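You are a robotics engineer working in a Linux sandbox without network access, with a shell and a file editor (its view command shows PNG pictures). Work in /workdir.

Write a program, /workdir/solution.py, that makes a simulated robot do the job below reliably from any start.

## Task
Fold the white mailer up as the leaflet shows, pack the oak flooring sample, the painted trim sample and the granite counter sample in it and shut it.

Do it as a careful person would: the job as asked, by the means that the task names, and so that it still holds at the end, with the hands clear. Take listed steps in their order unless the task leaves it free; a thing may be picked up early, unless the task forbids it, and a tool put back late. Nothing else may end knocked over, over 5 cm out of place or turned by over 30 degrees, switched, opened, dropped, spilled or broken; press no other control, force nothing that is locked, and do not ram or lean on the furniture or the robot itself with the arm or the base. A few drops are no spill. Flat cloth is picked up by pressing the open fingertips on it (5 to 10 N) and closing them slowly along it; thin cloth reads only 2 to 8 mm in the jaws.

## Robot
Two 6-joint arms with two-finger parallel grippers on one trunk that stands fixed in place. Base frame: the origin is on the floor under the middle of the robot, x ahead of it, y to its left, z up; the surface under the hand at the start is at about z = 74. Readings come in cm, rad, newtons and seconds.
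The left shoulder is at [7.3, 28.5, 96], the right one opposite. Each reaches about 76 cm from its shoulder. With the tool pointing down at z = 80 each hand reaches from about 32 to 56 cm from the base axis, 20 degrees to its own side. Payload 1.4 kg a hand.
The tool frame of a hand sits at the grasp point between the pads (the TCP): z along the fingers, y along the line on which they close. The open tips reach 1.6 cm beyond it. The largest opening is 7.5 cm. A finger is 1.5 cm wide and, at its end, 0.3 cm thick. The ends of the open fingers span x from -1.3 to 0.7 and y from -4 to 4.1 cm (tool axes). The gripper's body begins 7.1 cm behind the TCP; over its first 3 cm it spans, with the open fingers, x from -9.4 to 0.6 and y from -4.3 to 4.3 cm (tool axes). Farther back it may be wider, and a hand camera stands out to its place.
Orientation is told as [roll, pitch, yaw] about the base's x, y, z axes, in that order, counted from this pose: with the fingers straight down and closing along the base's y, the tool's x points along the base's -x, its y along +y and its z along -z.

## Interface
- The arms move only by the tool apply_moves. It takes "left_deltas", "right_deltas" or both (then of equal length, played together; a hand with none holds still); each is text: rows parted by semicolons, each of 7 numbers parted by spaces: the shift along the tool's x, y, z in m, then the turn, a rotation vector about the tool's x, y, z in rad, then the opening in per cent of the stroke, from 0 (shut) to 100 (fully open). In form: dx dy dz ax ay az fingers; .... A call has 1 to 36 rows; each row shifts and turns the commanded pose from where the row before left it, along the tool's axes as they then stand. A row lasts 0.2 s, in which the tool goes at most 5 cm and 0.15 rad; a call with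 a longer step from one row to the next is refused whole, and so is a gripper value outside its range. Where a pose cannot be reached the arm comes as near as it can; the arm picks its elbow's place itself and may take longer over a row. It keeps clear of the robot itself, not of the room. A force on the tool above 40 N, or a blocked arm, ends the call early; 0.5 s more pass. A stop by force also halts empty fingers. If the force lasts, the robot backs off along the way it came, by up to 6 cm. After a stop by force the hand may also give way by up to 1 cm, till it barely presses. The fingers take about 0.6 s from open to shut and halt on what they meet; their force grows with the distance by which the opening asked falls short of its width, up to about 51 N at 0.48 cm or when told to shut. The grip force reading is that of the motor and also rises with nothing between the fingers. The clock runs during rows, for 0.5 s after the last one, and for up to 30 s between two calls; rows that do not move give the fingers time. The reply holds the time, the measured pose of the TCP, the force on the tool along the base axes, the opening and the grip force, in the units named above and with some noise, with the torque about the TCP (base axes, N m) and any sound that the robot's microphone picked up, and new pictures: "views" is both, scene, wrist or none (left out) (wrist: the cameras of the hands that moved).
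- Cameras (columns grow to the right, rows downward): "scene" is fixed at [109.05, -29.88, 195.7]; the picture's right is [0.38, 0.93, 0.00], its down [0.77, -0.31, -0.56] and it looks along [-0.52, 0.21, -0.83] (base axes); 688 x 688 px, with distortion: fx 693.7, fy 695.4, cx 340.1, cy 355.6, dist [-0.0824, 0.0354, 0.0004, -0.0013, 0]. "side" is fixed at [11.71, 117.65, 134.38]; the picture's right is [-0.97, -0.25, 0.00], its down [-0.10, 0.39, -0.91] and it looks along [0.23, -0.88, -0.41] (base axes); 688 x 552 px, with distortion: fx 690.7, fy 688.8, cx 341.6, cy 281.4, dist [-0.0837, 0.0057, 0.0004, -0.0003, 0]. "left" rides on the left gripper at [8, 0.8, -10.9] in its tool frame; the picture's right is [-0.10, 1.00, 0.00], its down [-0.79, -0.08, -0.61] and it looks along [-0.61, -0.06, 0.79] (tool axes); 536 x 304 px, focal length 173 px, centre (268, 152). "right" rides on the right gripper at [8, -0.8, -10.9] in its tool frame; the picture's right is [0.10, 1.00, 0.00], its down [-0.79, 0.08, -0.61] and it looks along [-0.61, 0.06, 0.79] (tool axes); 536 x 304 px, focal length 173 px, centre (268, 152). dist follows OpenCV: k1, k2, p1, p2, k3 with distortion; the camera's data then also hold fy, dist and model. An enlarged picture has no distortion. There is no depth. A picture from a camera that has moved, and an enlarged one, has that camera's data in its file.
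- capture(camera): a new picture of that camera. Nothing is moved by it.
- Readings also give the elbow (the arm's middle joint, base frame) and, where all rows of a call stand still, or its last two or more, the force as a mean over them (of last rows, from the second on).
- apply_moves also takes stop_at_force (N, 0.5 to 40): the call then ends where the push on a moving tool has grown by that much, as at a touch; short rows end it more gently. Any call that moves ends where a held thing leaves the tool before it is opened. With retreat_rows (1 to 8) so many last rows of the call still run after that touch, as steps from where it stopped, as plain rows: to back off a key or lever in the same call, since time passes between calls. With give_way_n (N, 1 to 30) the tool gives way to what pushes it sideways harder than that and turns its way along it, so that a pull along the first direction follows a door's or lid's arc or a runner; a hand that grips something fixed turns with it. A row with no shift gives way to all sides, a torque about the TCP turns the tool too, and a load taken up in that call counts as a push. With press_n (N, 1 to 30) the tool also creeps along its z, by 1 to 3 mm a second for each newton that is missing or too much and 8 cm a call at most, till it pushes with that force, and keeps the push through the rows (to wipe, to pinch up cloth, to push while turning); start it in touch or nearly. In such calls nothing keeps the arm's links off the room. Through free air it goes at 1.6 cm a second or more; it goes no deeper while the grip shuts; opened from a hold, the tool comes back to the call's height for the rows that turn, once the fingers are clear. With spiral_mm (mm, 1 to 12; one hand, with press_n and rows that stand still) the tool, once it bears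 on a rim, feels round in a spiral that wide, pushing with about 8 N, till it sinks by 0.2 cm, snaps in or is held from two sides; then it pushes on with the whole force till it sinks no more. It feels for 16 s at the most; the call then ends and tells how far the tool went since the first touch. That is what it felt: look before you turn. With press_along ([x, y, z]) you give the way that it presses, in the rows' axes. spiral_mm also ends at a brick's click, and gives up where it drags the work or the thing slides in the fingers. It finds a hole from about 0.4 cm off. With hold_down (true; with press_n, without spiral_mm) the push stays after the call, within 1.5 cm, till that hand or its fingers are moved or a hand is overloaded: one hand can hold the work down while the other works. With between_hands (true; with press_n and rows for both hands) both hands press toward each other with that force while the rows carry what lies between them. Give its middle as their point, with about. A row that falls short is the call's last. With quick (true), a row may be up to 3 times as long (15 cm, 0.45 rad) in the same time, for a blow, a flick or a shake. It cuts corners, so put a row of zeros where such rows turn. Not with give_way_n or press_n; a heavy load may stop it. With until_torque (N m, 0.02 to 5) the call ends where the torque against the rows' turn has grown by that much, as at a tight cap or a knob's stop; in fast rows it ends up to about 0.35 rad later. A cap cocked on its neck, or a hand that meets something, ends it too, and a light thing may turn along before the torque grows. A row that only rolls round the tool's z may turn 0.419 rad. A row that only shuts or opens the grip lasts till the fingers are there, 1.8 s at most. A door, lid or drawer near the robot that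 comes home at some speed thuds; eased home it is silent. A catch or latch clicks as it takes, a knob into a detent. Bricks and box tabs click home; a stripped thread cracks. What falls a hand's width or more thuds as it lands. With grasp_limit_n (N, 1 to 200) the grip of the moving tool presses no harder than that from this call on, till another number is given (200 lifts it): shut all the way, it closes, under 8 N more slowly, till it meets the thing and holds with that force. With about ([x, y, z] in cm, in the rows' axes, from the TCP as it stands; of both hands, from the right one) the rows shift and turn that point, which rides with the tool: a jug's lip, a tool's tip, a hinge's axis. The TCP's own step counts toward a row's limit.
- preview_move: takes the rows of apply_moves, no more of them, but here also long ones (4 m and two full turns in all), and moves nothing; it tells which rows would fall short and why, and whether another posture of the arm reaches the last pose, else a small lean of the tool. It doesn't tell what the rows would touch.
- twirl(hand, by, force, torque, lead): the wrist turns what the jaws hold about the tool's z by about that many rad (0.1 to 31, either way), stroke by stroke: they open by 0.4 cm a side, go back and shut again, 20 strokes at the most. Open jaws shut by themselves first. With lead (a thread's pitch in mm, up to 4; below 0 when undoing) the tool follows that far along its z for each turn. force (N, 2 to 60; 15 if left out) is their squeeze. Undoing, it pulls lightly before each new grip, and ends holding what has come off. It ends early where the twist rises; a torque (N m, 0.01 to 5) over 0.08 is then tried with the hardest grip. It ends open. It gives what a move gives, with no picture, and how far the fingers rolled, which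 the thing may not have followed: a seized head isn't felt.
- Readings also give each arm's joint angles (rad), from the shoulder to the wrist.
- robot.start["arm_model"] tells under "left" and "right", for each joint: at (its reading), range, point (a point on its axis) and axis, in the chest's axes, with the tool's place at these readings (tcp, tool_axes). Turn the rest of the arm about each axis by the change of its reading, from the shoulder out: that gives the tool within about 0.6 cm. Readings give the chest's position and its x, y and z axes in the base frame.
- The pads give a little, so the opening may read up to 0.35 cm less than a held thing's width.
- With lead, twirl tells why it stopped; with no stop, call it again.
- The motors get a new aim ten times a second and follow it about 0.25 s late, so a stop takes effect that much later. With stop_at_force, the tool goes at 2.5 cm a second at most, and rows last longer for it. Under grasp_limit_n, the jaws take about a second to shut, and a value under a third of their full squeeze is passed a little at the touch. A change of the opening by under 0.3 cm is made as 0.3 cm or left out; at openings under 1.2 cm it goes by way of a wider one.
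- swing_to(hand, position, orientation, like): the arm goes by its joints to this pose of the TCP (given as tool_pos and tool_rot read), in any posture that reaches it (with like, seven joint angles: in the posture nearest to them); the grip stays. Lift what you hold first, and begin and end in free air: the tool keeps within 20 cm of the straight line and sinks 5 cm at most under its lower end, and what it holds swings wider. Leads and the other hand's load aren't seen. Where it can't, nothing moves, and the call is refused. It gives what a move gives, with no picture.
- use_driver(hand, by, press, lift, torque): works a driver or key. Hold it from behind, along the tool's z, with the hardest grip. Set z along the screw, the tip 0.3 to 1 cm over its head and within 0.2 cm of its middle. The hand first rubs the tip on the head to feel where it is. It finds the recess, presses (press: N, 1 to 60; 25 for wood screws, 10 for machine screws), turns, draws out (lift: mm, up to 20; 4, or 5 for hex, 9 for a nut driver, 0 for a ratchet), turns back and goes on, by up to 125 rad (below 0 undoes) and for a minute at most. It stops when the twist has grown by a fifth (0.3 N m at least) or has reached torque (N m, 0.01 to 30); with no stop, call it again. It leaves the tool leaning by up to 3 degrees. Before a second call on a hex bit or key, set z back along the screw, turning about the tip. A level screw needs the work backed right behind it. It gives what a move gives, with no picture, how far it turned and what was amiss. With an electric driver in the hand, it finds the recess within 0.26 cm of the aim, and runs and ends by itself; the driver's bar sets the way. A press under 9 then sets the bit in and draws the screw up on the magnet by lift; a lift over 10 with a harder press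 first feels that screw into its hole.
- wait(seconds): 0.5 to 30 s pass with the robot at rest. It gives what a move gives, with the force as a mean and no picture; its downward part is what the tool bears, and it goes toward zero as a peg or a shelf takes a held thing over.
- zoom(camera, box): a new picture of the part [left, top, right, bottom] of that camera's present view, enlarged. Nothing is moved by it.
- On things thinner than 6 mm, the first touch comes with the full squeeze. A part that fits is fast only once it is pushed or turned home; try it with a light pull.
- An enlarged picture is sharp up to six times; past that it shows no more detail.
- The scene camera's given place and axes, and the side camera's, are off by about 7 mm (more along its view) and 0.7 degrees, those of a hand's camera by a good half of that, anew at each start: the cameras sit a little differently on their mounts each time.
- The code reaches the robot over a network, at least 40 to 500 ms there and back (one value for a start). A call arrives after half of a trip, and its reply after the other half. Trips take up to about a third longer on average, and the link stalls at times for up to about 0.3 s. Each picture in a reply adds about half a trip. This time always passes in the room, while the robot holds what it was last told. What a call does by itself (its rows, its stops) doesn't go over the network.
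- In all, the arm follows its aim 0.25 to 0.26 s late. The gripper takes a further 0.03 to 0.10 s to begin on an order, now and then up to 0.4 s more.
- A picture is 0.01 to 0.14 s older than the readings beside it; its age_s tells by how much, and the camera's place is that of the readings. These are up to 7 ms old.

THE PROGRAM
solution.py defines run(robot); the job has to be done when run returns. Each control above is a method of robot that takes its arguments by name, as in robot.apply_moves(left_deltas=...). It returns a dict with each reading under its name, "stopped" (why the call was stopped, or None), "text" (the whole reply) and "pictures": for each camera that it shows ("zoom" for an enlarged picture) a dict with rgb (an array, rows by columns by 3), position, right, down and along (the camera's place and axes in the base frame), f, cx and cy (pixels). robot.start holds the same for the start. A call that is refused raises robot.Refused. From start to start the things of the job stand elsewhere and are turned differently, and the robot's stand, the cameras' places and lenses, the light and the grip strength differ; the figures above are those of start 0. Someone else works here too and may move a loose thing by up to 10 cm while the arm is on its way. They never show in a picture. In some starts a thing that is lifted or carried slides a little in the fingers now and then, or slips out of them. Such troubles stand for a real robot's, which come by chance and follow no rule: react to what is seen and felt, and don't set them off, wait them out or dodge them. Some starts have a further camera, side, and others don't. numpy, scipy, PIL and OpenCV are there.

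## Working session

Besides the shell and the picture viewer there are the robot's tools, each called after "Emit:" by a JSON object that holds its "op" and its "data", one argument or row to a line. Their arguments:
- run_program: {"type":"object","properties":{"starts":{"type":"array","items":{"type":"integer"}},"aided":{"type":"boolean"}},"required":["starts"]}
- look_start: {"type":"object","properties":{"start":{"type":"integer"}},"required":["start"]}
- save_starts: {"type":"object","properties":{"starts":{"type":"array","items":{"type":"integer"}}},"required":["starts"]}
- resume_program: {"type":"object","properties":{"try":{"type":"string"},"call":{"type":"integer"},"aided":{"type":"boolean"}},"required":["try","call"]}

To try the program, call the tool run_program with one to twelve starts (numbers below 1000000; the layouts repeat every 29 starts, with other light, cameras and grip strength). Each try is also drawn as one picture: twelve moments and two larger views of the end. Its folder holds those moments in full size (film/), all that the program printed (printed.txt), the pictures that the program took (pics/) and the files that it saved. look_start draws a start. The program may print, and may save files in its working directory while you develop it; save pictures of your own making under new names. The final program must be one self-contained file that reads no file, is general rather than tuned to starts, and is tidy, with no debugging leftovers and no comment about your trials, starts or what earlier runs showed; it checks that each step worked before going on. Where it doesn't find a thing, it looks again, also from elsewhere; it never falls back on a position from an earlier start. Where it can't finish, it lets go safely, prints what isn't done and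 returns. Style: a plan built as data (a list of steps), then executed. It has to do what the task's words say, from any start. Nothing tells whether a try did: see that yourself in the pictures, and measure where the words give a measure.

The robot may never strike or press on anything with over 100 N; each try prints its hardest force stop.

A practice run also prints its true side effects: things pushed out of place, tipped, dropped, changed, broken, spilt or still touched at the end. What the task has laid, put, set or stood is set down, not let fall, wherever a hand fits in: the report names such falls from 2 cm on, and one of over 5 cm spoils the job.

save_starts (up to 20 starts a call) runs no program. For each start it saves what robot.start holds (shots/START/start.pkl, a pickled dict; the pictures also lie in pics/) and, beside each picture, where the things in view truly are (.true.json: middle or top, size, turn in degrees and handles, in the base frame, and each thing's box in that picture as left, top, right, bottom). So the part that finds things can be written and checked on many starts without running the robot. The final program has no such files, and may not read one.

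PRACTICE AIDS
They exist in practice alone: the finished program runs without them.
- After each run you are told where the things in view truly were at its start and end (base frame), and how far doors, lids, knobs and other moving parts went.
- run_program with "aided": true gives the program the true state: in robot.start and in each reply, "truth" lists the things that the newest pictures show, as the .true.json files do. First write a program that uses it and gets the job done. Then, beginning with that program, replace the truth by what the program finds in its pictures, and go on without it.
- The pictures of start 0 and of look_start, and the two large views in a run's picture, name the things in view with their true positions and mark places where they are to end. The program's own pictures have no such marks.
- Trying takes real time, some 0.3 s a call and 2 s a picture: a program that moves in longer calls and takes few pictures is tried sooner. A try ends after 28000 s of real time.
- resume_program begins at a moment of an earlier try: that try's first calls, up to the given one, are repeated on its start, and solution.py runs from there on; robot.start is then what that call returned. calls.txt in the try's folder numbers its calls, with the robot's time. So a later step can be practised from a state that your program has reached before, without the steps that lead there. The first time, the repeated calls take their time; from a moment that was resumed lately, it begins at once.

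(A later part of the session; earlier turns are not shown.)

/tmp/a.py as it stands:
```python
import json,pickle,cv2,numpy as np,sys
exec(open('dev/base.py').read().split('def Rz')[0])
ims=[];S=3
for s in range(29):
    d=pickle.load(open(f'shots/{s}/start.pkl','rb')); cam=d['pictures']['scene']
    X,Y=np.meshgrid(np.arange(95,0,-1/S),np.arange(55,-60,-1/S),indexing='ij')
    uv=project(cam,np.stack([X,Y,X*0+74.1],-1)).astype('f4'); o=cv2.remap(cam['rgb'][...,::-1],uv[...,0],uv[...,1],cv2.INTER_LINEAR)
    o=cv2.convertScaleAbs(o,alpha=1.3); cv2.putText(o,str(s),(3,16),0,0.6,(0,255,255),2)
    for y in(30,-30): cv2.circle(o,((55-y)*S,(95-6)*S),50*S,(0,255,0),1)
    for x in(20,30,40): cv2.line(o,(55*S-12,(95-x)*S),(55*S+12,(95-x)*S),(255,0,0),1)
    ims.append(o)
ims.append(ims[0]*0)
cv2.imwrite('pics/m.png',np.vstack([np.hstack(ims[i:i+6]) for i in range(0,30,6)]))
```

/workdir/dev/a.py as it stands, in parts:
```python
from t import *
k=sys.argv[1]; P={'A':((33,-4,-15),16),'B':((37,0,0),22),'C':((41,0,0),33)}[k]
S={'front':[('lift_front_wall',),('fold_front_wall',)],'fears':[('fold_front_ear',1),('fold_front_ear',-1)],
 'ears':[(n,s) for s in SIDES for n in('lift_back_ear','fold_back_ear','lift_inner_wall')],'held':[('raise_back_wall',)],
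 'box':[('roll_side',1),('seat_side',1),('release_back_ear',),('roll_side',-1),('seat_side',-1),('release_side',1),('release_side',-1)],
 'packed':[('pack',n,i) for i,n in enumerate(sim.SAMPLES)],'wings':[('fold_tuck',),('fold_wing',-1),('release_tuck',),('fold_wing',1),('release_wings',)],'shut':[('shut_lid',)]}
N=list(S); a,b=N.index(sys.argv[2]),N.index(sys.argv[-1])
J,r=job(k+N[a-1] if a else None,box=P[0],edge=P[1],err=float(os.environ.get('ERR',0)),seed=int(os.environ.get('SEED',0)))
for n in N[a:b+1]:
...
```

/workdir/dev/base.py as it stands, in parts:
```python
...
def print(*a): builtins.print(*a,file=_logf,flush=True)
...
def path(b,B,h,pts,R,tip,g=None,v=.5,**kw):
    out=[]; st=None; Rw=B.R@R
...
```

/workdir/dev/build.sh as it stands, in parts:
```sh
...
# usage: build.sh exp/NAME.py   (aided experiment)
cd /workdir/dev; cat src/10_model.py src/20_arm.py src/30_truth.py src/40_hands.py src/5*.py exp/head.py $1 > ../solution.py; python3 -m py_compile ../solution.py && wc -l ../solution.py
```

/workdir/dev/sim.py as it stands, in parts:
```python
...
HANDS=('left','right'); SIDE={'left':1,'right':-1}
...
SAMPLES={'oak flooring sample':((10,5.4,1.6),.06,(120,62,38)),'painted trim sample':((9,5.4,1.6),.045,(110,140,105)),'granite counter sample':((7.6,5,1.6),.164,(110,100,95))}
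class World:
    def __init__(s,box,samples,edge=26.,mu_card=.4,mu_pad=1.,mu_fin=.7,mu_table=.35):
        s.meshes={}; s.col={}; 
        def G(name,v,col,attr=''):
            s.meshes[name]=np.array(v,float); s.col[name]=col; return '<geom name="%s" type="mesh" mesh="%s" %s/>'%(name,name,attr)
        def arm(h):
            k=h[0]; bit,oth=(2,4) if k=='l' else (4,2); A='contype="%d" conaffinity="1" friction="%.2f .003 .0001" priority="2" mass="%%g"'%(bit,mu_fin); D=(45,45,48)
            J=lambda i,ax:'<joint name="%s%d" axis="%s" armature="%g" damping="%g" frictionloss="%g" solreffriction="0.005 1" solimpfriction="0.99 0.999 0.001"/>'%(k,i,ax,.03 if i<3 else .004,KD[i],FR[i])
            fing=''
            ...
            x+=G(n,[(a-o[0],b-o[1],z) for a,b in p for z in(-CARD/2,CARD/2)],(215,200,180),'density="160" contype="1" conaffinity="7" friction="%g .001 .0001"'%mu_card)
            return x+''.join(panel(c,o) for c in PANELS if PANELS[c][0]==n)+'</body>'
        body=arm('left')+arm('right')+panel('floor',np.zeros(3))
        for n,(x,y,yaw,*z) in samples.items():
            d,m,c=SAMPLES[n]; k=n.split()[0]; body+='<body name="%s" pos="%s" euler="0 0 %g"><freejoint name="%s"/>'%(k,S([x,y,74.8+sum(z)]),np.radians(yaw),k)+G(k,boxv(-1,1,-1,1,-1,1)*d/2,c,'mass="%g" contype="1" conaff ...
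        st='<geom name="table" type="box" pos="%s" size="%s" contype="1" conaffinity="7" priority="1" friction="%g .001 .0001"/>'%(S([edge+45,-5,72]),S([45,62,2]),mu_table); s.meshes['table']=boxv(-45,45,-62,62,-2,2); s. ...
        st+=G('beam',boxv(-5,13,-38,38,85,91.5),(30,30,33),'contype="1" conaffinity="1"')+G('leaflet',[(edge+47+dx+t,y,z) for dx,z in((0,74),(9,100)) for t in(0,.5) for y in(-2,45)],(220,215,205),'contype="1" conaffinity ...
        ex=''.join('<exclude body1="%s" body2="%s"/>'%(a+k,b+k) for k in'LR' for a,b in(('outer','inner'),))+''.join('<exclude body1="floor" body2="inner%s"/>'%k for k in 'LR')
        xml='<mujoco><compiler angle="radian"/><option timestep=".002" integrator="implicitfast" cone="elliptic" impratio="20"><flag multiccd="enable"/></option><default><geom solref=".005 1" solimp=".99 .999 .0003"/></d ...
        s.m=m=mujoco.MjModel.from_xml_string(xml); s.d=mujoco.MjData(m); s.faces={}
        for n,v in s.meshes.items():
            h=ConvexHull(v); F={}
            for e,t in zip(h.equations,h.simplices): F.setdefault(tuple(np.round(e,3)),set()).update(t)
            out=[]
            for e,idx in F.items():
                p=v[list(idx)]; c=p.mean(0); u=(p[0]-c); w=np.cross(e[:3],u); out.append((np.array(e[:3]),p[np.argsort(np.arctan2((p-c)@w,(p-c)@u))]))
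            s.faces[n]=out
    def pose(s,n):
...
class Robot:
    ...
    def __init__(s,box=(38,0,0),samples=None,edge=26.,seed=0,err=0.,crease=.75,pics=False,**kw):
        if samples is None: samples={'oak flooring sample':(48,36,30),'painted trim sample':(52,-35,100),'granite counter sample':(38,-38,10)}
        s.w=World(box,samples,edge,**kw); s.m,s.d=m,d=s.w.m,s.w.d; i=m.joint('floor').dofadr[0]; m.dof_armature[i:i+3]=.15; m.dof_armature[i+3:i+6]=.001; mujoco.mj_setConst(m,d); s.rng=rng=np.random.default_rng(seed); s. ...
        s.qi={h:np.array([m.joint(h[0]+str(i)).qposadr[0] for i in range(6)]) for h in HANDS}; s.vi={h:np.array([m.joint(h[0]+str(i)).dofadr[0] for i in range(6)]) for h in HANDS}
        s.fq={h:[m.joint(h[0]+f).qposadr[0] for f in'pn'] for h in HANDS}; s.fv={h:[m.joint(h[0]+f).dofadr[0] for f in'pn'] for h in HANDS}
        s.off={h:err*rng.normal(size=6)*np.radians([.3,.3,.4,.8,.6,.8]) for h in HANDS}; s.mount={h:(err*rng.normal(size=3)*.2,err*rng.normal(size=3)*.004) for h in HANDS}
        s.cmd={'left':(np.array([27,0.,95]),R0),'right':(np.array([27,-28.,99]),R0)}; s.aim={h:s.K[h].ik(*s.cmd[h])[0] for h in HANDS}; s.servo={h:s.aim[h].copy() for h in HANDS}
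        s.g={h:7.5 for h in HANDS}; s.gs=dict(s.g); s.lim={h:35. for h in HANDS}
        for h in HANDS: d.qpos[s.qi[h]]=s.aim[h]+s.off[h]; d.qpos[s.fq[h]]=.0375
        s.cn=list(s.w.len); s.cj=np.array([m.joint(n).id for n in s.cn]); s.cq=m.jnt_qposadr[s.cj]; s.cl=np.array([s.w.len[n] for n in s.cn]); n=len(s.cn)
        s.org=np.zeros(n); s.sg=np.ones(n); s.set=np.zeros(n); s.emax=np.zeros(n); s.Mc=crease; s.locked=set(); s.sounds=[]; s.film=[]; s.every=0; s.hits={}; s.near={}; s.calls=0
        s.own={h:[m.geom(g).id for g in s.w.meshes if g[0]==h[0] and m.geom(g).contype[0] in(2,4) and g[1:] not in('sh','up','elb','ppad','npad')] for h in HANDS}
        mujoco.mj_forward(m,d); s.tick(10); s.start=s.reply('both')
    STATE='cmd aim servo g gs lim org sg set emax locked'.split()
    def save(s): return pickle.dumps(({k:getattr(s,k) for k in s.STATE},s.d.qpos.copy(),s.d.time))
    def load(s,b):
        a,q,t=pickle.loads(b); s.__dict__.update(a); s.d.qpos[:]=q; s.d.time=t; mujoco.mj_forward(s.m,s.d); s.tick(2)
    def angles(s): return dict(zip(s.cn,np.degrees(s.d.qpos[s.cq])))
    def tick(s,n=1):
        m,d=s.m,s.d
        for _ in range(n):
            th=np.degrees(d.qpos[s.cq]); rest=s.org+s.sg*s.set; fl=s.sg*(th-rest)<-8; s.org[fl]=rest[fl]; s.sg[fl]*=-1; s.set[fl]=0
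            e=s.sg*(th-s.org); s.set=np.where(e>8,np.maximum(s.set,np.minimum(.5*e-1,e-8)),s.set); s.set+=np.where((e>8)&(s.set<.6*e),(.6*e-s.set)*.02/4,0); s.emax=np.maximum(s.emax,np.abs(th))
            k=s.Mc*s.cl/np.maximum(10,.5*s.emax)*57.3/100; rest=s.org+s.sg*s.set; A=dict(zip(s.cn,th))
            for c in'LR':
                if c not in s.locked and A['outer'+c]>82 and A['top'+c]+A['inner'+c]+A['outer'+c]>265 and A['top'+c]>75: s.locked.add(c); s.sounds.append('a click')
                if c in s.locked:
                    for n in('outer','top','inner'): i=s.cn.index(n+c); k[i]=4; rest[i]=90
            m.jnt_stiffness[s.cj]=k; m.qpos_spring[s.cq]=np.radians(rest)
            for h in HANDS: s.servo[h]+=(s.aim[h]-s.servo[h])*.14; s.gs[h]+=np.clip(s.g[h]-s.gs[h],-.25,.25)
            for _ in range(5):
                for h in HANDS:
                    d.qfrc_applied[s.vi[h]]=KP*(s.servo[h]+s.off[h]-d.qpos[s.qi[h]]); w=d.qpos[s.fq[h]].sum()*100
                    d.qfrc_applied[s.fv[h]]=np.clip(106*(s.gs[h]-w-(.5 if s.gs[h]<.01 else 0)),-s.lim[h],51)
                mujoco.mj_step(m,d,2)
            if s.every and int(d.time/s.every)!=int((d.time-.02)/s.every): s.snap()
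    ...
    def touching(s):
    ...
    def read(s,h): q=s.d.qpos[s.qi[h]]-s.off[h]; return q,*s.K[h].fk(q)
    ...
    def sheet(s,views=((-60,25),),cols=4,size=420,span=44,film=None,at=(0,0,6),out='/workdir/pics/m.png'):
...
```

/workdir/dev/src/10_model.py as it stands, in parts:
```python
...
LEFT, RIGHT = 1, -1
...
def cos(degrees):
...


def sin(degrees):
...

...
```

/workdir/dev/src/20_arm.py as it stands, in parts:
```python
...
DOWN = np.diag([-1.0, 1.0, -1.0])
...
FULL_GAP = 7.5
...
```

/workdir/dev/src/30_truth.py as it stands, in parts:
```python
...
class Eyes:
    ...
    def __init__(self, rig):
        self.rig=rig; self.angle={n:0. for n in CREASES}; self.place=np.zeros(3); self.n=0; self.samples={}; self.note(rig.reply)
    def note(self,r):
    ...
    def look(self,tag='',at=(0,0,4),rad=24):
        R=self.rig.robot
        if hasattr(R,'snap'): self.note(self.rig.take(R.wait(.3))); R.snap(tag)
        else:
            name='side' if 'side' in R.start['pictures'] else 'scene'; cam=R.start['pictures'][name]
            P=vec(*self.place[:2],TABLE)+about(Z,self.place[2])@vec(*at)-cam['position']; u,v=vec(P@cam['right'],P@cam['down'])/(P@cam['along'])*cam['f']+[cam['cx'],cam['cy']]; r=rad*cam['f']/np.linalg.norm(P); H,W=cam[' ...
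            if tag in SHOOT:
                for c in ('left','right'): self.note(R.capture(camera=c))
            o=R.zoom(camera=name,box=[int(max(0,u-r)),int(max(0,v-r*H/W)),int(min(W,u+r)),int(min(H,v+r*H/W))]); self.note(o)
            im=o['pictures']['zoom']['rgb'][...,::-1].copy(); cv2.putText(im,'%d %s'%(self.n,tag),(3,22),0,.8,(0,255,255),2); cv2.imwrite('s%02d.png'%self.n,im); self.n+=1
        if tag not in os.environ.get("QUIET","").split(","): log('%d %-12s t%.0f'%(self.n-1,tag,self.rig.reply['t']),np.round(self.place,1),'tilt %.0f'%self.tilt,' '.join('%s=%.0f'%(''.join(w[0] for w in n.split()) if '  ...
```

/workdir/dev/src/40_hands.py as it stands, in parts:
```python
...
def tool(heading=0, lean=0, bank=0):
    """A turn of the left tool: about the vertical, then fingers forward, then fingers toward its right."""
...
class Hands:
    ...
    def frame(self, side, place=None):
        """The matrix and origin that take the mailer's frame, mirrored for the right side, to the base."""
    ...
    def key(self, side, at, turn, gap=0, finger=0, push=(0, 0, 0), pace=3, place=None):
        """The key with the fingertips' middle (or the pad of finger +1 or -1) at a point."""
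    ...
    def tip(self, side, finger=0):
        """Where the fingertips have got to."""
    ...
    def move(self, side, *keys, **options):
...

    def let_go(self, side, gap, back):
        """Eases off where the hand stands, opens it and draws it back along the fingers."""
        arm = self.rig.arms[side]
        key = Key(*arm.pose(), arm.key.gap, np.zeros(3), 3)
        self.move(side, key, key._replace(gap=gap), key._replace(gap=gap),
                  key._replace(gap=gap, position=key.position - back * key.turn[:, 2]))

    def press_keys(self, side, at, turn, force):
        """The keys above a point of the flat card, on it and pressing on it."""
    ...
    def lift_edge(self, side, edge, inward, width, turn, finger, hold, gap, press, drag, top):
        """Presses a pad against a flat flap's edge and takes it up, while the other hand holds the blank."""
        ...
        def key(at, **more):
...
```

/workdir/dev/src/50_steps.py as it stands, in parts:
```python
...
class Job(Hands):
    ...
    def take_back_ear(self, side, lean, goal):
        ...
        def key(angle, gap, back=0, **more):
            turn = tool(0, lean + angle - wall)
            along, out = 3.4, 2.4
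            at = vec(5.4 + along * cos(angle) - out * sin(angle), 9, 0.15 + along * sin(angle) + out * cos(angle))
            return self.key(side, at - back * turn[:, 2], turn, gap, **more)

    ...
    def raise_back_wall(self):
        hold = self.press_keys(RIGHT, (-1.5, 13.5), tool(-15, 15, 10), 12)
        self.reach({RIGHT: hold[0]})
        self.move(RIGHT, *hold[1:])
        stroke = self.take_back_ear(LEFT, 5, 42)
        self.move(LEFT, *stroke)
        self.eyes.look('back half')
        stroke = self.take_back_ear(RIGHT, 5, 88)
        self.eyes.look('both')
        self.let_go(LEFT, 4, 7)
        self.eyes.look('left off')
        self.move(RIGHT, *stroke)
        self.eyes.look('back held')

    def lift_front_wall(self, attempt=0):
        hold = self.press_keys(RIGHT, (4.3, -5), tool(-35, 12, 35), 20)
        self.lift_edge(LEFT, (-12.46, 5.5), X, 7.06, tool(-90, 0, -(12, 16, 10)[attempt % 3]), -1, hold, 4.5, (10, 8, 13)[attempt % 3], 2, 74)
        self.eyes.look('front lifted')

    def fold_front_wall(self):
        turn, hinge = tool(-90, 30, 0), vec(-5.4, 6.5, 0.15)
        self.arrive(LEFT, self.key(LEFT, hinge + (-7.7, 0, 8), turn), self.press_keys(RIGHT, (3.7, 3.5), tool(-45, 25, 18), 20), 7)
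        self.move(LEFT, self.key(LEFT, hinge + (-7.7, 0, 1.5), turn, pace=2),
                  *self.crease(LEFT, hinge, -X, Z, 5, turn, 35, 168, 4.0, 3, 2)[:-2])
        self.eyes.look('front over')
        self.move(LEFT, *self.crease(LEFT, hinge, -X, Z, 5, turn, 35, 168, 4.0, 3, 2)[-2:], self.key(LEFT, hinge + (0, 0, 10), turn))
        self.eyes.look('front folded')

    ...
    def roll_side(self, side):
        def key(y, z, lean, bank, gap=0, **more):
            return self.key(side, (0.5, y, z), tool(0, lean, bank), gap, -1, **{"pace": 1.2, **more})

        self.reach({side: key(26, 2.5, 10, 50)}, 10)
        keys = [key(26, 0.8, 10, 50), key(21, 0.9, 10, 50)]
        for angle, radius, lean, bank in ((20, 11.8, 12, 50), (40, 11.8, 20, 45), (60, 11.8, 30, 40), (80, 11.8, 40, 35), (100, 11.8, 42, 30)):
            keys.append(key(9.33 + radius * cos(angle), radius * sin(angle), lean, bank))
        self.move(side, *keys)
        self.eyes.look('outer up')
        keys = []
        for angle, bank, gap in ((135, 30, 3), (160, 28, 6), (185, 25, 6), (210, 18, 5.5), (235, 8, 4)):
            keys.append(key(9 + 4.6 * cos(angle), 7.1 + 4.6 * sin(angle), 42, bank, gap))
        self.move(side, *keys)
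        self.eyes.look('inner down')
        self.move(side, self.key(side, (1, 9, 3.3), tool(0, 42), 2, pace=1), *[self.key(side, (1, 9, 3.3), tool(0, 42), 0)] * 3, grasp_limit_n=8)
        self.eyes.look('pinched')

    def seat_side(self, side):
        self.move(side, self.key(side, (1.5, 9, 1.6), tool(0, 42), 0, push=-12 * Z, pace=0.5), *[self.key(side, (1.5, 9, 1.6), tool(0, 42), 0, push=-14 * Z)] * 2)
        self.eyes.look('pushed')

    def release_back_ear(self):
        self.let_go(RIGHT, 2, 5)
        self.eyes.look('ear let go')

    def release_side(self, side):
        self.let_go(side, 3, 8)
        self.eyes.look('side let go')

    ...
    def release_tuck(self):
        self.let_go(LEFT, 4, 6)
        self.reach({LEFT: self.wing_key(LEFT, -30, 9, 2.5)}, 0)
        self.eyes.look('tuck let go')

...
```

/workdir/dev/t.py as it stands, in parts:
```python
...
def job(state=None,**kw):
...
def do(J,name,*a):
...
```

```bash
cd /workdir; python3 - <<'P'
import pickle
D=pickle.load(open('runs/009_start3/prev.pkl','rb')); print([type(x) for x in D[0]])
seen=set()
for d in D:
    t=str(d[2:])
    k=''.join(c for c in t if c.isalpha())[:160]
    if k not in seen and len(seen)<5: seen.add(k); print(len(d[1]),t[:600]); print()
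P
```

```text
[<class 'str'>, <class 'list'>, <class 'str'>, <class 'dict'>, <class 'dict'>]
36 ("right hand would fall short: row 9, 10, 11, 12, 13, 14, 15, 16, 17, 18, 19, 20, 21, 22, 23, 24, 25, 26, 27, 28, 29, 30, 31, 32, 33, 34, 35, 36 (row 9: the arm would meet the robot's body; short by 0.9 cm and 0.0 rad; no clear posture reaches the last pose from here)", {'left': (array([34.73, 44.98, 92.01]), array([[-0.999955  , -0.00293692, -0.00902062],
       [-0.00299987,  0.99997119,  0.00697291],
       [ 0.00899988,  0.00699966, -0.999935  ]])), 'right': (array([ 35.84, -15.99,  84.4 ]), array([[-9.99987500e-01, -2.99996950e-05,  4.99988917e-03],
       [-1.69406589e-21,  9.99982000e-0

36 ("right hand would fall short: row 12, 13, 14, 15, 16, 17, 18, 19, 20, 21, 22, 23, 24, 25, 26, 27, 28, 29, 30, 31, 32, 33, 34, 35, 36 (row 12: the arm would meet the robot's body; short by 1.0 cm and 0.0 rad; no clear posture reaches the last pose from here; it does with the tool turned by [-0.349, 0.384, -0.07] rad about the base axes)", {'left': (array([34.73, 44.98, 92.01]), array([[-0.999955  , -0.00293692, -0.00902062],
       [-0.00299987,  0.99997119,  0.00697291],
       [ 0.00899988,  0.00699966, -0.999935  ]])), 'right': (array([ 35.84, -15.99,  84.4 ]), array([[-9.99987500e-01, -2.9

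36 ('right hand would fall short: row 23, 24, 25, 26, 27, 28, 29, 30, 31, 32, 33, 34, 35, 36 (row 23: the arm would meet the other arm; short by 0.6 cm and 0.0 rad; no clear posture reaches the last pose from here)', {'left': (array([34.05,  8.14, 80.17]), array([[-9.99998000e-01,  1.91360301e-03, -5.81479313e-04],
       [ 1.99999867e-03,  9.56800229e-01, -2.90739269e-01],
       [-5.42101086e-20, -2.90739850e-01, -9.56802142e-01]])), 'right': (array([ 33.84, -19.92,  81.95]), array([[-0.999971  ,  0.00298599, -0.0070059 ],
       [ 0.00299992,  0.99999354, -0.00197899],
       [ 0.00699994, -0.

36 ('right hand would fall short: row 34, 35, 36 (row 34: the arm would meet the other arm; short by 0.8 cm and 0.0 rad; no clear posture reaches the last pose from here; it does with the tool turned by [0.192, 0.105, 0.157] rad about the base axes)', {'left': (array([34.05,  8.14, 80.17]), array([[-9.99998000e-01,  1.91360301e-03, -5.81479313e-04],
       [ 1.99999867e-03,  9.56800229e-01, -2.90739269e-01],
       [-5.42101086e-20, -2.90739850e-01, -9.56802142e-01]])), 'right': (array([ 33.84, -19.92,  81.95]), array([[-0.999971  ,  0.00298599, -0.0070059 ],
       [ 0.00299992,  0.99999354, -0.

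36 ('right hand would fall short: row 19, 20 (row 19: the arm would meet the other arm; short by 0.6 cm and 0.0 rad; another posture of the arm reaches the last pose)', {'left': (array([34.05,  8.14, 80.17]), array([[-9.99998000e-01,  1.91360301e-03, -5.81479313e-04],
       [ 1.99999867e-03,  9.56800229e-01, -2.90739269e-01],
       [-5.42101086e-20, -2.90739850e-01, -9.56802142e-01]])), 'right': (array([ 33.84, -19.92,  81.95]), array([[-0.999971  ,  0.00298599, -0.0070059 ],
       [ 0.00299992,  0.99999354, -0.00197899],
       [ 0.00699994, -0.00199995, -0.9999735 ]]))}, {'left': 0, 'right':
```

```bash
cd /workdir/dev; python3 - <<'P'
s=open('src/50_steps.py').read()
a=s.index("        hold = self.press_keys(RIGHT, (4.3, -5)"); b=s.index("        self.eyes.look('front lifted')")
s=s[:a]+'''        room = self.key(LEFT, (-12.46, 7, 0), DOWN).position[0]
        bank = np.clip(8 + 2.5 * (room - 25), 5, 12)
        self.lift_edge(LEFT, (-12.46, 7 - 0.7 * attempt), X, 7.06, tool(-90, 0, -bank), -1,
                       self.press_keys(RIGHT, (4.4, -6), tool(-35, 12, 37), 20), min(FULL_GAP, 1 / sin(bank)),
                       (10, 8, 13)[attempt % 3], 2, 58 + bank)
'''+s[b:]
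s=s.replace("35, 168, 4.0, 3, 2)","35, 163, 3.0, 3, 2)").replace("along, out = 3.4, 2.4","along, out = 4.2, 2.3")
s=s.replace('''        self.let_go(RIGHT, 2, 5)
''','''        self.let_go(RIGHT, 2, 6 * Z)
''').replace("self.let_go(LEFT, 4, 7)","self.let_go(LEFT, 4, 7 * Z)").replace("self.let_go(side, 3, 8)","self.let_go(side, 3, 8 * Z - 2 * X)").replace("self.let_go(LEFT, 4, 6)","self.let_go(LEFT, 4, 6 * Y)")
open('src/50_steps.py','w').write(s)
h=open('src/40_hands.py').read()
h=h.replace('''gap, back):
        """Eases off where the hand stands, opens it and draws it back along the fingers."""''','''gap, away):
        """Eases off where the hand stands, opens it and takes it away."""''').replace("key.position - back * key.turn[:, 2]","key.position + self.frame(side)[0] @ away")
open('src/40_hands.py','w').write(h)
t=open('src/30_truth.py').read()
t=t.replace("for n,a in self.angle.items() if abs(a)>2)","for n,a in self.angle.items() if abs(a-self.shown.get(n,0))>1.5 and not self.shown.update({n:a}))").replace("self.n=0;","self.n=0; self.shown={};")
open('src/30_truth.py','w').write(t)
P
time python3 a.py B front shut 2>&1 | cut -c1-200 | tail -n +18
```

```text
-1 ear folded   t81 [38.7 -0.1 -1.5] tilt 0 lbe=86
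== fold_back_ear (1,) 8s {'d': 7.0, 'a': 'lrail', 'b': 'rrail', 't': 78.0} rblade>floor 24 lblade>bearL 4
      pre [ 0.01 -0.03  0.06] [ 1. -0. -0.]
-1 inner lifted t90 [38.8 -0.2 -1.5] tilt 0 lwt=9 liw=21
== lift_inner_wall (1,) 10s {'d': 17.5, 'a': 'lcam', 'b': 'beam', 't': 88.3} rblade>floor 24 lblade>table 7 lpad>innerL 8
      pre [-0.06 -0.03  0.06] [ 1. -0. -0.]
-1 ear lifted   t103 [38.8 -0.1 -1.3] tilt 0 rbe=28
== lift_back_ear (-1,) 13s {'d': 5.1, 'a': 'lrail', 'b': 'rrail', 't': 92.5} rblade>floor 21 lblade>floor 23 rblade>table 5 rpad>bearR 8
-1 ear folded   t112 [38.8 -0.1 -1.3] tilt 0 rbe=85
== fold_back_ear (-1,) 8s {'d': 7.0, 'a': 'lrail', 'b': 'rrail', 't': 109.1} lblade>floor 23 rblade>bearR 2
      pre [-0.01 -0.03  0.06] [ 1. -0. -0.]
-1 inner lifted t122 [38.8 -0.1 -1.3] tilt 0 rwt=9 riw=21
== lift_inner_wall (-1,) 10s {'d': 16.3, 'a': 'rcam', 'b': 'beam', 't': 117.7} lblade>floor 23 rblade>table 7 rpad>innerR 8
-1 over ear     t129 [38.8 -0.1 -1.3] tilt 0 
-1 back half    t133 [38.9  0.5 -0.1] tilt 0 bw=42 lbe=91
-1 over ear     t137 [36.   0.8 -3.4] tilt 0 bw=39
-1 both         t139 [35.5  0.7 -2.8] tilt 0 fw=89 rbe=91
-1 left off     t142 [35.   0.7 -3.2] tilt 3 fw=86 lbe=86
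-1 back held    t144 [34.6  1.5 -8.2] tilt 0 bw=87 lid=-41 rbe=85
== raise_back_wall () 23s {'d': 8.5, 'a': 'rw2', 'b': 'beam', 't': 143.5} lblade>floor 23 rblade>outerR 58 lpad>bearL 80 lblade>back 89 rpad>bearR 68 rblade>back 16 rbase>lid 1 lpad>lid 1 lblade>lid 3
-1 outer up     t156 [34.8  1.5 -9.5] tilt 0 bw=86 lid=-26 lfe=87 lbe=87 low=79 lwt=18 liw=39 lw=-7
-1 inner down   t158 [ 35.5   1.5 -12.8] tilt 0 lfe=89 lbe=89 low=87 lwt=70 liw=67 rbe=82
-1 pinched      t161 [ 35.5   1.5 -12.9] tilt 0 low=90 lwt=74 liw=107
== roll_side (1,) 16s {'d': 6.3, 'a': 'rw3', 'b': 'beam', 't': 151.7} lblade>lid 3 rpad>back 16 rpad>bearR 45 lblade>innerL 3 lpad>innerL 7 lpad>topL 7 lpad>outerL 27
-1 pushed       t163 [ 35.6   1.5 -13.1] tilt 0 lwt=90 liw=90
== seat_side (1,) 2s {'d': 6.3, 'a': 'rw3', 'b': 'beam', 't': 162.0} lpad>outerL 13 lpad>innerL 11 rpad>back 5 rpad>bearR 40 lrail>topL 21
-1 ear let go   t165 [ 35.6   1.5 -13.2] tilt 0 rbe=86
== release_back_ear () 2s {'d': 6.2, 'a': 'rw3', 'b': 'beam', 't': 163.7} lrail>topL 21 lpad>outerL 9 lpad>innerL 7 rpad>back 8 rpad>bearR 35
-1 outer up     t176 [ 35.5   1.5 -13.5] tilt 0 rfe=88 rbe=88 row=84 rwt=15 riw=32
-1 inner down   t179 [ 36.5   1.7 -10.4] tilt 0 rfe=102 rbe=98 row=91 rwt=31 riw=60
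-1 pinched      t181 [ 36.6   1.7 -10.2] tilt 0 rwt=29 riw=80
== roll_side (-1,) 16s {'d': 2.9, 'a': 'rcam', 'b': 'beam', 't': 169.3} lrail>topL 41 lpad>outerL 14 lpad>innerL 9 rblade>innerR 1 rpad>innerR 8 rpad>topR 24 rpad>outerR 22
TROUBLE force right 46 []
== seat_side (-1,) 1s {'d': 7.2, 'a': 'rcam', 'b': 'beam', 't': 181.8} lrail>topL 41 lpad>outerL 14 lpad>innerL 6 rpad>innerR 4 rpad>outerR 31 rpad>topR 12
real	0m29.291s
user	0m29.292s
sys	0m0.149s
```

```bash
cd /workdir/dev; cat > /tmp/d1.py <<'E'
import sys; sys.path.insert(0,'/workdir/dev')
from t import *
J,r=job('Bheld',box=(37,0,0),edge=22)
for st in [('roll_side',1),('seat_side',1),('release_back_ear',)]: do(J,*st)
r.film=[]; r.every=.4; do(J,'roll_side',-1)
F=[f for f in r.film if not f[1]][-14:-2]
r.sheet(views=((5,12),),film=F,cols=6,size=280,span=34,at=(0,-5,8))
E
python3 /tmp/d1.py | tail -4 | cut -c1-200
```

```text
-1 outer up     t176 [ 35.5   1.4 -13.3] tilt 0 rfe=88 rbe=88 row=84 rwt=15 riw=32
-1 inner down   t179 [ 36.5   1.7 -10.1] tilt 0 rfe=102 rbe=99 row=91 rwt=39 riw=49
-1 pinched      t181 [36.6  1.7 -9.8] tilt 0 rwt=33 riw=74
== roll_side (-1,) 16s {'d': 3.0, 'a': 'rcam', 'b': 'beam', 't': 169.3} lrail>topL 43 lpad>outerL 14 lpad>innerL 9 rblade>innerR 1 rpad>innerR 9 rpad>topR 21
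```

View /workdir/pics/m.png

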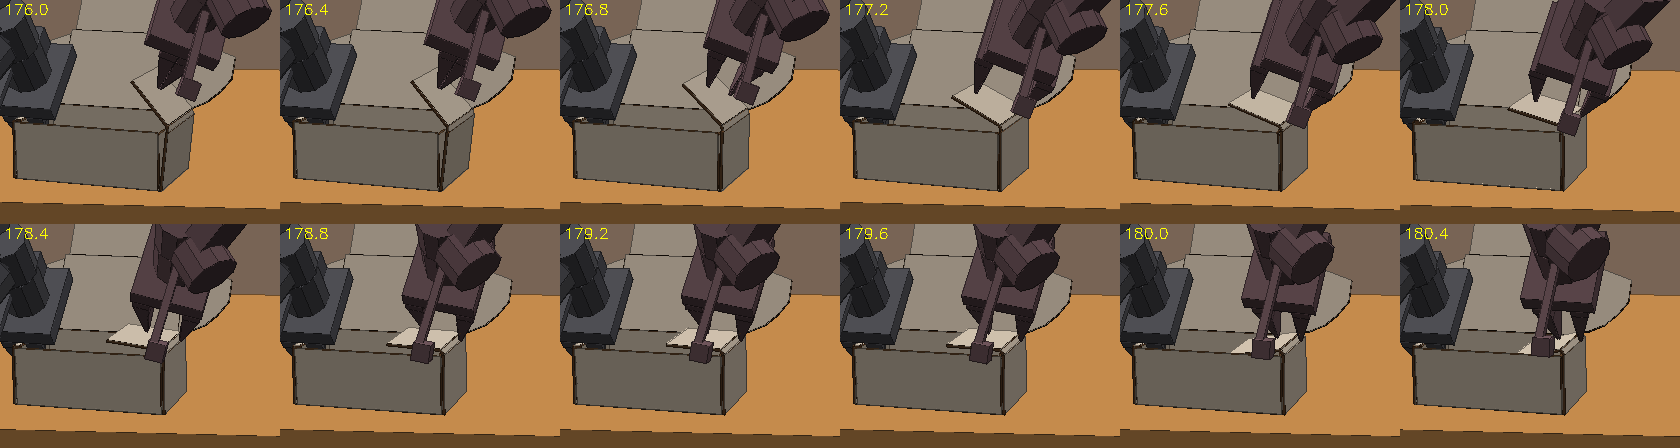

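```bash
cd /workdir/dev; cat > /tmp/d1.py <<'E'
import sys; sys.path.insert(0,'/workdir/dev')
from t import *
import mujoco
J,r=job('Bheld',box=(37,0,0),edge=22)
for st in [('roll_side',1),('seat_side',1),('release_back_ear',)]: do(J,*st)
look=J.eyes.look
def lk(tag):
    look(tag); f=np.zeros(6); p,R=r.w.pose('floor')
    if tag=='inner down':
        print({k:round(v) for k,v in r.angles().items()},J.tip(-1,-1))
        for i,c in enumerate(r.d.contact):
            mujoco.mj_contactForce(r.m,r.d,i,f)
            if f[0]>.5: print([r.m.geom(g).name for g in c.geom],R.T@(c.pos*100-p),R.T@c.frame[:3],'%.1f'%f[0])
J.eyes.look=lk
do(J,'roll_side',-1)
E
python3 /tmp/d1.py | tail -22 | cut -c1-200
```

```text
== roll_side (1,) 16s {'d': 6.3, 'a': 'rw3', 'b': 'beam', 't': 151.3} lblade>lid 2 rpad>back 21 rpad>bearR 47 lblade>innerL 2 lpad>innerL 7 lpad>outerL 27
-1 pushed       t163 [ 35.5   1.5 -12.9] tilt 0 lwt=90 liw=90
== seat_side (1,) 2s {'d': 6.4, 'a': 'rw3', 'b': 'beam', 't': 162.1} lpad>outerL 24 lpad>innerL 12 rpad>back 12 rpad>bearR 44 lrail>topL 18
-1 ear let go   t165 [ 35.5   1.5 -12.9] tilt 0 rbe=86
== release_back_ear () 2s {'d': 6.2, 'a': 'rw3', 'b': 'beam', 't': 163.9} lrail>topL 21 lpad>outerL 9 lpad>innerL 7 rpad>back 7 rpad>bearR 35
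-1 outer up     t176 [ 35.5   1.4 -13.3] tilt 0 rfe=88 rbe=88 row=84 rwt=15 riw=32
-1 inner down   t179 [ 36.5   1.7 -10.1] tilt 0 rfe=102 rbe=99 row=91 rwt=39 riw=49
{'front': 86, 'fearL': 90, 'fearR': 102, 'back': 85, 'lid': -26, 'tuck': 0, 'wingL': -7, 'wingR': 0, 'bearL': 90, 'bearR': 99, 'outerL': 90, 'topL': 90, 'innerL': 90, 'outerR': 91, 'topR': 39, 'innerR
['table', 'floor'] [ 5.4   9.33 -0.15] [ 0. -0.  1.] 13.4
['table', 'floor'] [-5.4   9.33 -0.15] [ 0. -0.  1.] 12.3
['table', 'floor'] [-5.4  -9.33 -0.15] [ 0. -0.  1.] 8.0
['table', 'floor'] [ 5.4  -9.33 -0.15] [ 0. -0.  1.] 9.2
['lrail', 'topL'] [-3.83  9.33  7.25] [ 0.  0. -1.] 21.3
['lppad', 'outerL'] [2.01 9.48 5.35] [-0. -1.  0.] 9.6
['lnpad', 'innerL'] [-2.    8.52  5.33] [-0.    1.    0.01] 6.2
['rppad', 'innerR'] [ 2.26 -5.33  7.86] [-0.    0.03 -1.  ] 2.2
['rnpad', 'topR'] [ 2.31 -9.3   7.24] [ 0.    0.77 -0.64] 16.2
['fearR', 'outerR'] [-5.55 -9.08  6.8 ] [ 0.21 -0.98  0.01] 6.5
['bearL', 'topL'] [3.53 8.85 6.95] [ 0. -0.  1.] 5.6
['bearL', 'innerL'] [4.86 8.85 0.65] [-0.   -1.   -0.01] 1.4
-1 pinched      t181 [36.6  1.7 -9.8] tilt 0 rwt=33 riw=74
== roll_side (-1,) 16s {'d': 3.0, 'a': 'rcam', 'b': 'beam', 't': 169.3} lrail>topL 43 lpad>outerL 14 lpad>innerL 9 rblade>innerR 1 rpad>innerR 9 rpad>topR 21
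```

```bash
cd /workdir/dev; python3 - <<'P'
s=open('src/50_steps.py').read()
s=s.replace("((135, 30, 3), (160, 28, 6), (185, 25, 6), (210, 18, 5.5), (235, 8, 4))","((120, 26, 4), (140, 22, 7.5), (160, 18, 7.5), (185, 16, 7.5), (210, 12, 6.5), (235, 6, 4.5))")
s=s.replace("keys.append(key(9 + 4.6 * cos(angle), 7.1 + 4.6 * sin(angle), 42, bank, gap))","keys.append(key(9 + 4.6 * cos(angle), 7.1 + 4.6 * sin(angle), 42, bank, gap))")
s=s.replace('''push=-14 * Z)] * 2)
        self.eyes.look('pushed')''','''push=-14 * Z)] * 2)
        self.eyes.look('pushed')
        self.move(side, self.key(side, (1.5, 9, 2.6), tool(0, 42), 0, push=-6 * Z))''')
open('src/50_steps.py','w').write(s)
t=open('sim.py').read()
t=t.replace("""'</equality></mujoco>'""","""''.join('<weld name="%s%s" body1="%stool" body2="%s" active="false" solref=".01 1" torquescale=".05"/>'%(k,n,k,n) for k in 'lr' for n in GRIPS)+'</equality></mujoco>'""")
t=t.replace("class World:","GRIPS=('bearL','bearR','tuck')\nclass World:")
t=t.replace("            for _ in range(5):\n                for h in HANDS:","""            for h in HANDS:
                w=d.qpos[s.fq[h]].sum()*100
                for n in GRIPS:
                    e=m.equality(h[0]+n).id
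                    if s.gs[h]>.4: d.eq_active[e]=0
                    elif not d.eq_active[e] and .2<w<.4 and s.gs[h]<.01 and s.lim[h]>20:
                        T=s.touching()
                        if T.get((h[0]+'ppad',n),0)>10 and T.get((h[0]+'npad',n),0)>10:
                            a,b=m.body(h[0]+'tool').id,m.body(n).id; Ra,Rb=d.xmat[a].reshape(3,3),d.xmat[b].reshape(3,3)
                            m.eq_data[e,:3]=Rb.T@(d.xpos[a]-d.xpos[b]); m.eq_data[e,3:6]=0; m.eq_data[e,6:10]=np.roll(Rot.from_matrix(Ra.T@Rb).as_quat(),1); d.eq_active[e]=1
            welded={h:any(d.eq_active[m.equality(h[0]+n).id] for n in GRIPS) for h in HANDS}
            for _ in range(5):
                for h in HANDS:""").replace("-s.lim[h],51)","-(3 if welded[h] else s.lim[h]),51)")
open('sim.py','w').write(t)
P
time python3 a.py B held shut 2>&1 | cut -c1-200
```

```text
-1 over ear     t129 [38.8 -0.1 -1.3] tilt 0 fw=86 lfe=86 lbe=86 lwt=9 liw=21 rfe=85 rbe=85 rwt=9 riw=21
-1 back half    t133 [38.4  0.  -0.2] tilt 0 bw=32 lbe=90
-1 over ear     t137 [36.8  0.2 -1.1] tilt 0 fw=88 bw=22
-1 both         t139 [36.7  0.2 -1.1] tilt 0 rbe=90
-1 left off     t142 [36.7  0.2 -1.2] tilt 0 fw=86 lbe=86
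TROUBLE force right 48 []
== raise_back_wall () 23s {'d': 8.2, 'a': 'lnbase', 'b': 'rrail', 't': 143.7} lblade>floor 23 rblade>outerR 18 lpad>bearL 8 rpad>bearR 6 rcam>front 46
real	0m4.356s
user	0m4.499s
sys	0m0.052s
```

```bash
cd /workdir/dev; sed -i 's/solref=".01 1" torquescale=".05"/solref=".005 1" solimp=".9999 .9999 .001" torquescale=".3"/' sim.py; time python3 a.py B held shut 2>&1 | cut -c1-200
```

```text
-1 over ear     t129 [38.8 -0.1 -1.3] tilt 0 fw=86 lfe=86 lbe=86 lwt=9 liw=21 rfe=85 rbe=85 rwt=9 riw=21
-1 back half    t133 [38.8 -0.1 -1.3] tilt 0 bw=41 lbe=90
-1 over ear     t137 [38.8 -0.1 -1.3] tilt 0 
-1 both         t139 [38.8 -0.  -1.3] tilt 0 rbe=90
-1 left off     t142 [38.8 -0.  -1.3] tilt 0 lbe=86
-1 back held    t144 [39.4  0.3 -5.9] tilt 0 bw=88 lid=-6 rbe=85
== raise_back_wall () 23s {'d': 9.4, 'a': 'lnbase', 'b': 'rrail', 't': 143.4} lblade>floor 23 rblade>outerR 17 lpad>bearL 5 rpad>bearR 6 lblade>lid 1
-1 outer up     t155 [39.4  0.3 -6.3] tilt 0 lfe=88 lbe=89 low=83 lwt=15 liw=32
-1 inner down   t159 [39.5  0.4 -6.6] tilt 0 low=87 lwt=75 liw=69
-1 pinched      t160 [39.5  0.4 -6.8] tilt 0 lfe=90 low=90 lwt=90 liw=90
== roll_side (1,) 16s {'d': 8.9, 'a': 'lnbase', 'b': 'rrail', 't': 157.4} lblade>lid 1 rpad>bearR 6 lweb>wingL 5 lblade>innerL 2 lpad>innerL 11 lpad>outerL 9
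-1 pushed       t163 [39.6  0.4 -7.2] tilt 0 lbe=90
== seat_side (1,) 3s {'d': 9.2, 'a': 'rw3', 'b': 'beam', 't': 163.3} lpad>outerL 12 lpad>innerL 14 rpad>bearR 6 lrail>topL 17
-1 ear let go   t166 [39.5  0.4 -7.5] tilt 0 bw=85
== release_back_ear () 2s {'d': 9.1, 'a': 'rw3', 'b': 'beam', 't': 164.6} lpad>outerL 8 lpad>innerL 8 rpad>bearR 6
-1 outer up     t177 [39.5  0.5 -7.6] tilt 0 rfe=88 rbe=88 row=84 rwt=15 riw=31
-1 inner down   t180 [39.5  0.5 -7.6] tilt 0 row=88 rwt=83 riw=58
-1 pinched      t182 [39.5  0.5 -7.7] tilt 0 rbe=90 row=90 rwt=90 riw=90
== roll_side (-1,) 16s {'d': 8.4, 'a': 'lrail', 'b': 'rpblade', 't': 179.1} lpad>outerL 9 lpad>innerL 10 rblade>innerR 2 lrail>topL 6 rpad>innerR 18 rpad>outerR 14
-1 pushed       t184 [39.5  0.6 -7.3] tilt 0 rfe=90
== seat_side (-1,) 3s {'d': 9.2, 'a': 'lrail', 'b': 'rrail', 't': 185.0} lrail>topL 9 lpad>outerL 10 lpad>innerL 9 rpad>innerR 13 rpad>outerR 17 rrail>topR 12
-1 side let go  t188 [39.5  0.5 -7. ] tilt 0 
== release_side (1,) 2s {'d': 9.2, 'a': 'lrail', 'b': 'rrail', 't': 187.1} lrail>topL 5 lpad>outerL 10 lpad>innerL 6 rpad>innerR 9 rpad>outerR 8
-1 side let go  t191 [39.5  0.5 -7. ] tilt 0 
== release_side (-1,) 2s {'d': 7.8, 'a': 'rcam', 'b': 'beam', 't': 189.8} rpad>innerR 8 rpad>outerR 8 rrail>topR 0
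      oak flooring sample 1 [ 48.  36. 120.] 25 0.225
-1 gripped      t196 [39.5  0.5 -7. ] tilt 0 
-1 over box     t203 [39.5  0.5 -7. ] tilt 0 
-1 set down     t206 [39.5  0.5 -7. ] tilt 0 
-1 packed       t211 [39.5  0.5 -7. ] tilt 0 
== pack ('oak flooring sample', 0) 21s {'d': 7.2, 'a': 'rcam', 'b': 'beam', 't': 191.6} lpad>oak 36
      painted trim sample -1 [ 52. -35. 190.] 25 0.225
-1 gripped      t218 [39.5  0.5 -7. ] tilt 0 
-1 over box     t226 [39.5  0.5 -7. ] tilt 0 
-1 set down     t229 [39.5  0.5 -7. ] tilt 0 
-1 packed       t234 [39.5  0.5 -7. ] tilt 0 
== pack ('painted trim sample', 1) 23s {'d': 8.5, 'a': 'rcam', 'b': 'beam', 't': 211.7} rpad>painted 35
      granite counter sample -1 [ 38. -38. -80.] 25 0.225
-1 gripped      t240 [39.5  0.5 -7. ] tilt 0 
-1 over box     t246 [39.5  0.5 -7. ] tilt 0 
-1 set down     t248 [39.5  0.5 -7. ] tilt 0 
-1 packed       t253 [39.5  0.5 -7. ] tilt 0 
== pack ('granite counter sample', 2) 19s {'d': 9.2, 'a': 'rcam', 'b': 'beam', 't': 241.0} rpad>granite 36
-1 tuck gripped t260 [38.8  0.6 -7.1] tilt 0 lid=-3 tuck=-4
-1 tuck over    t268 [36.5  1.6 -6.4] tilt 8 lid=-49 tuck=159 lw=-29
-1 tuck held    t271 [29.2  2.4 -7. ] tilt 0 lid=-29 tuck=110 lw=-16
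== fold_tuck () 18s {'d': 7.7, 'a': 'lw1', 'b': 'beam', 't': 270.1} lpad>tuck 34 lrail>wingL 2 lblade>lid 29 lblade>wingL 10 lbase>topL 13
-1 wing swept   t276 [29.2  2.4 -6.7] tilt 0 
-1 wing pinched t277 [29.3  2.4 -6.6] tilt 0 
== fold_wing (-1,) 6s {'d': 7.9, 'a': 'lw1', 'b': 'beam', 't': 271.4} lpad>tuck 6 rblade>tuck 3
-1 tuck let go  t283 [29.3  2.4 -6.6] tilt 0 lid=-42 tuck=91
== release_tuck () 6s {'d': 7.9, 'a': 'lw1', 'b': 'beam', 't': 277.8} lpad>tuck 6 rblade>tuck 0 lblade>wingL 1
-1 wing swept   t287 [29.3  2.4 -6.6] tilt 0 
-1 wing pinched t289 [29.3  2.4 -6.6] tilt 0 
== fold_wing (1,) 6s {'d': 10.1, 'a': 'rw3', 'b': 'beam', 't': 288.1} 
TROUBLE the left hand fell short ['row 6 q [0.13 0.56 1.95 1.28 1.17 2.1 ] margin -0.04']
== release_wings () 4s {'d': 9.3, 'a': 'rw2', 'b': 'beam', 't': 292.3} 
real	0m22.590s
user	0m22.690s
sys	0m0.087s
```

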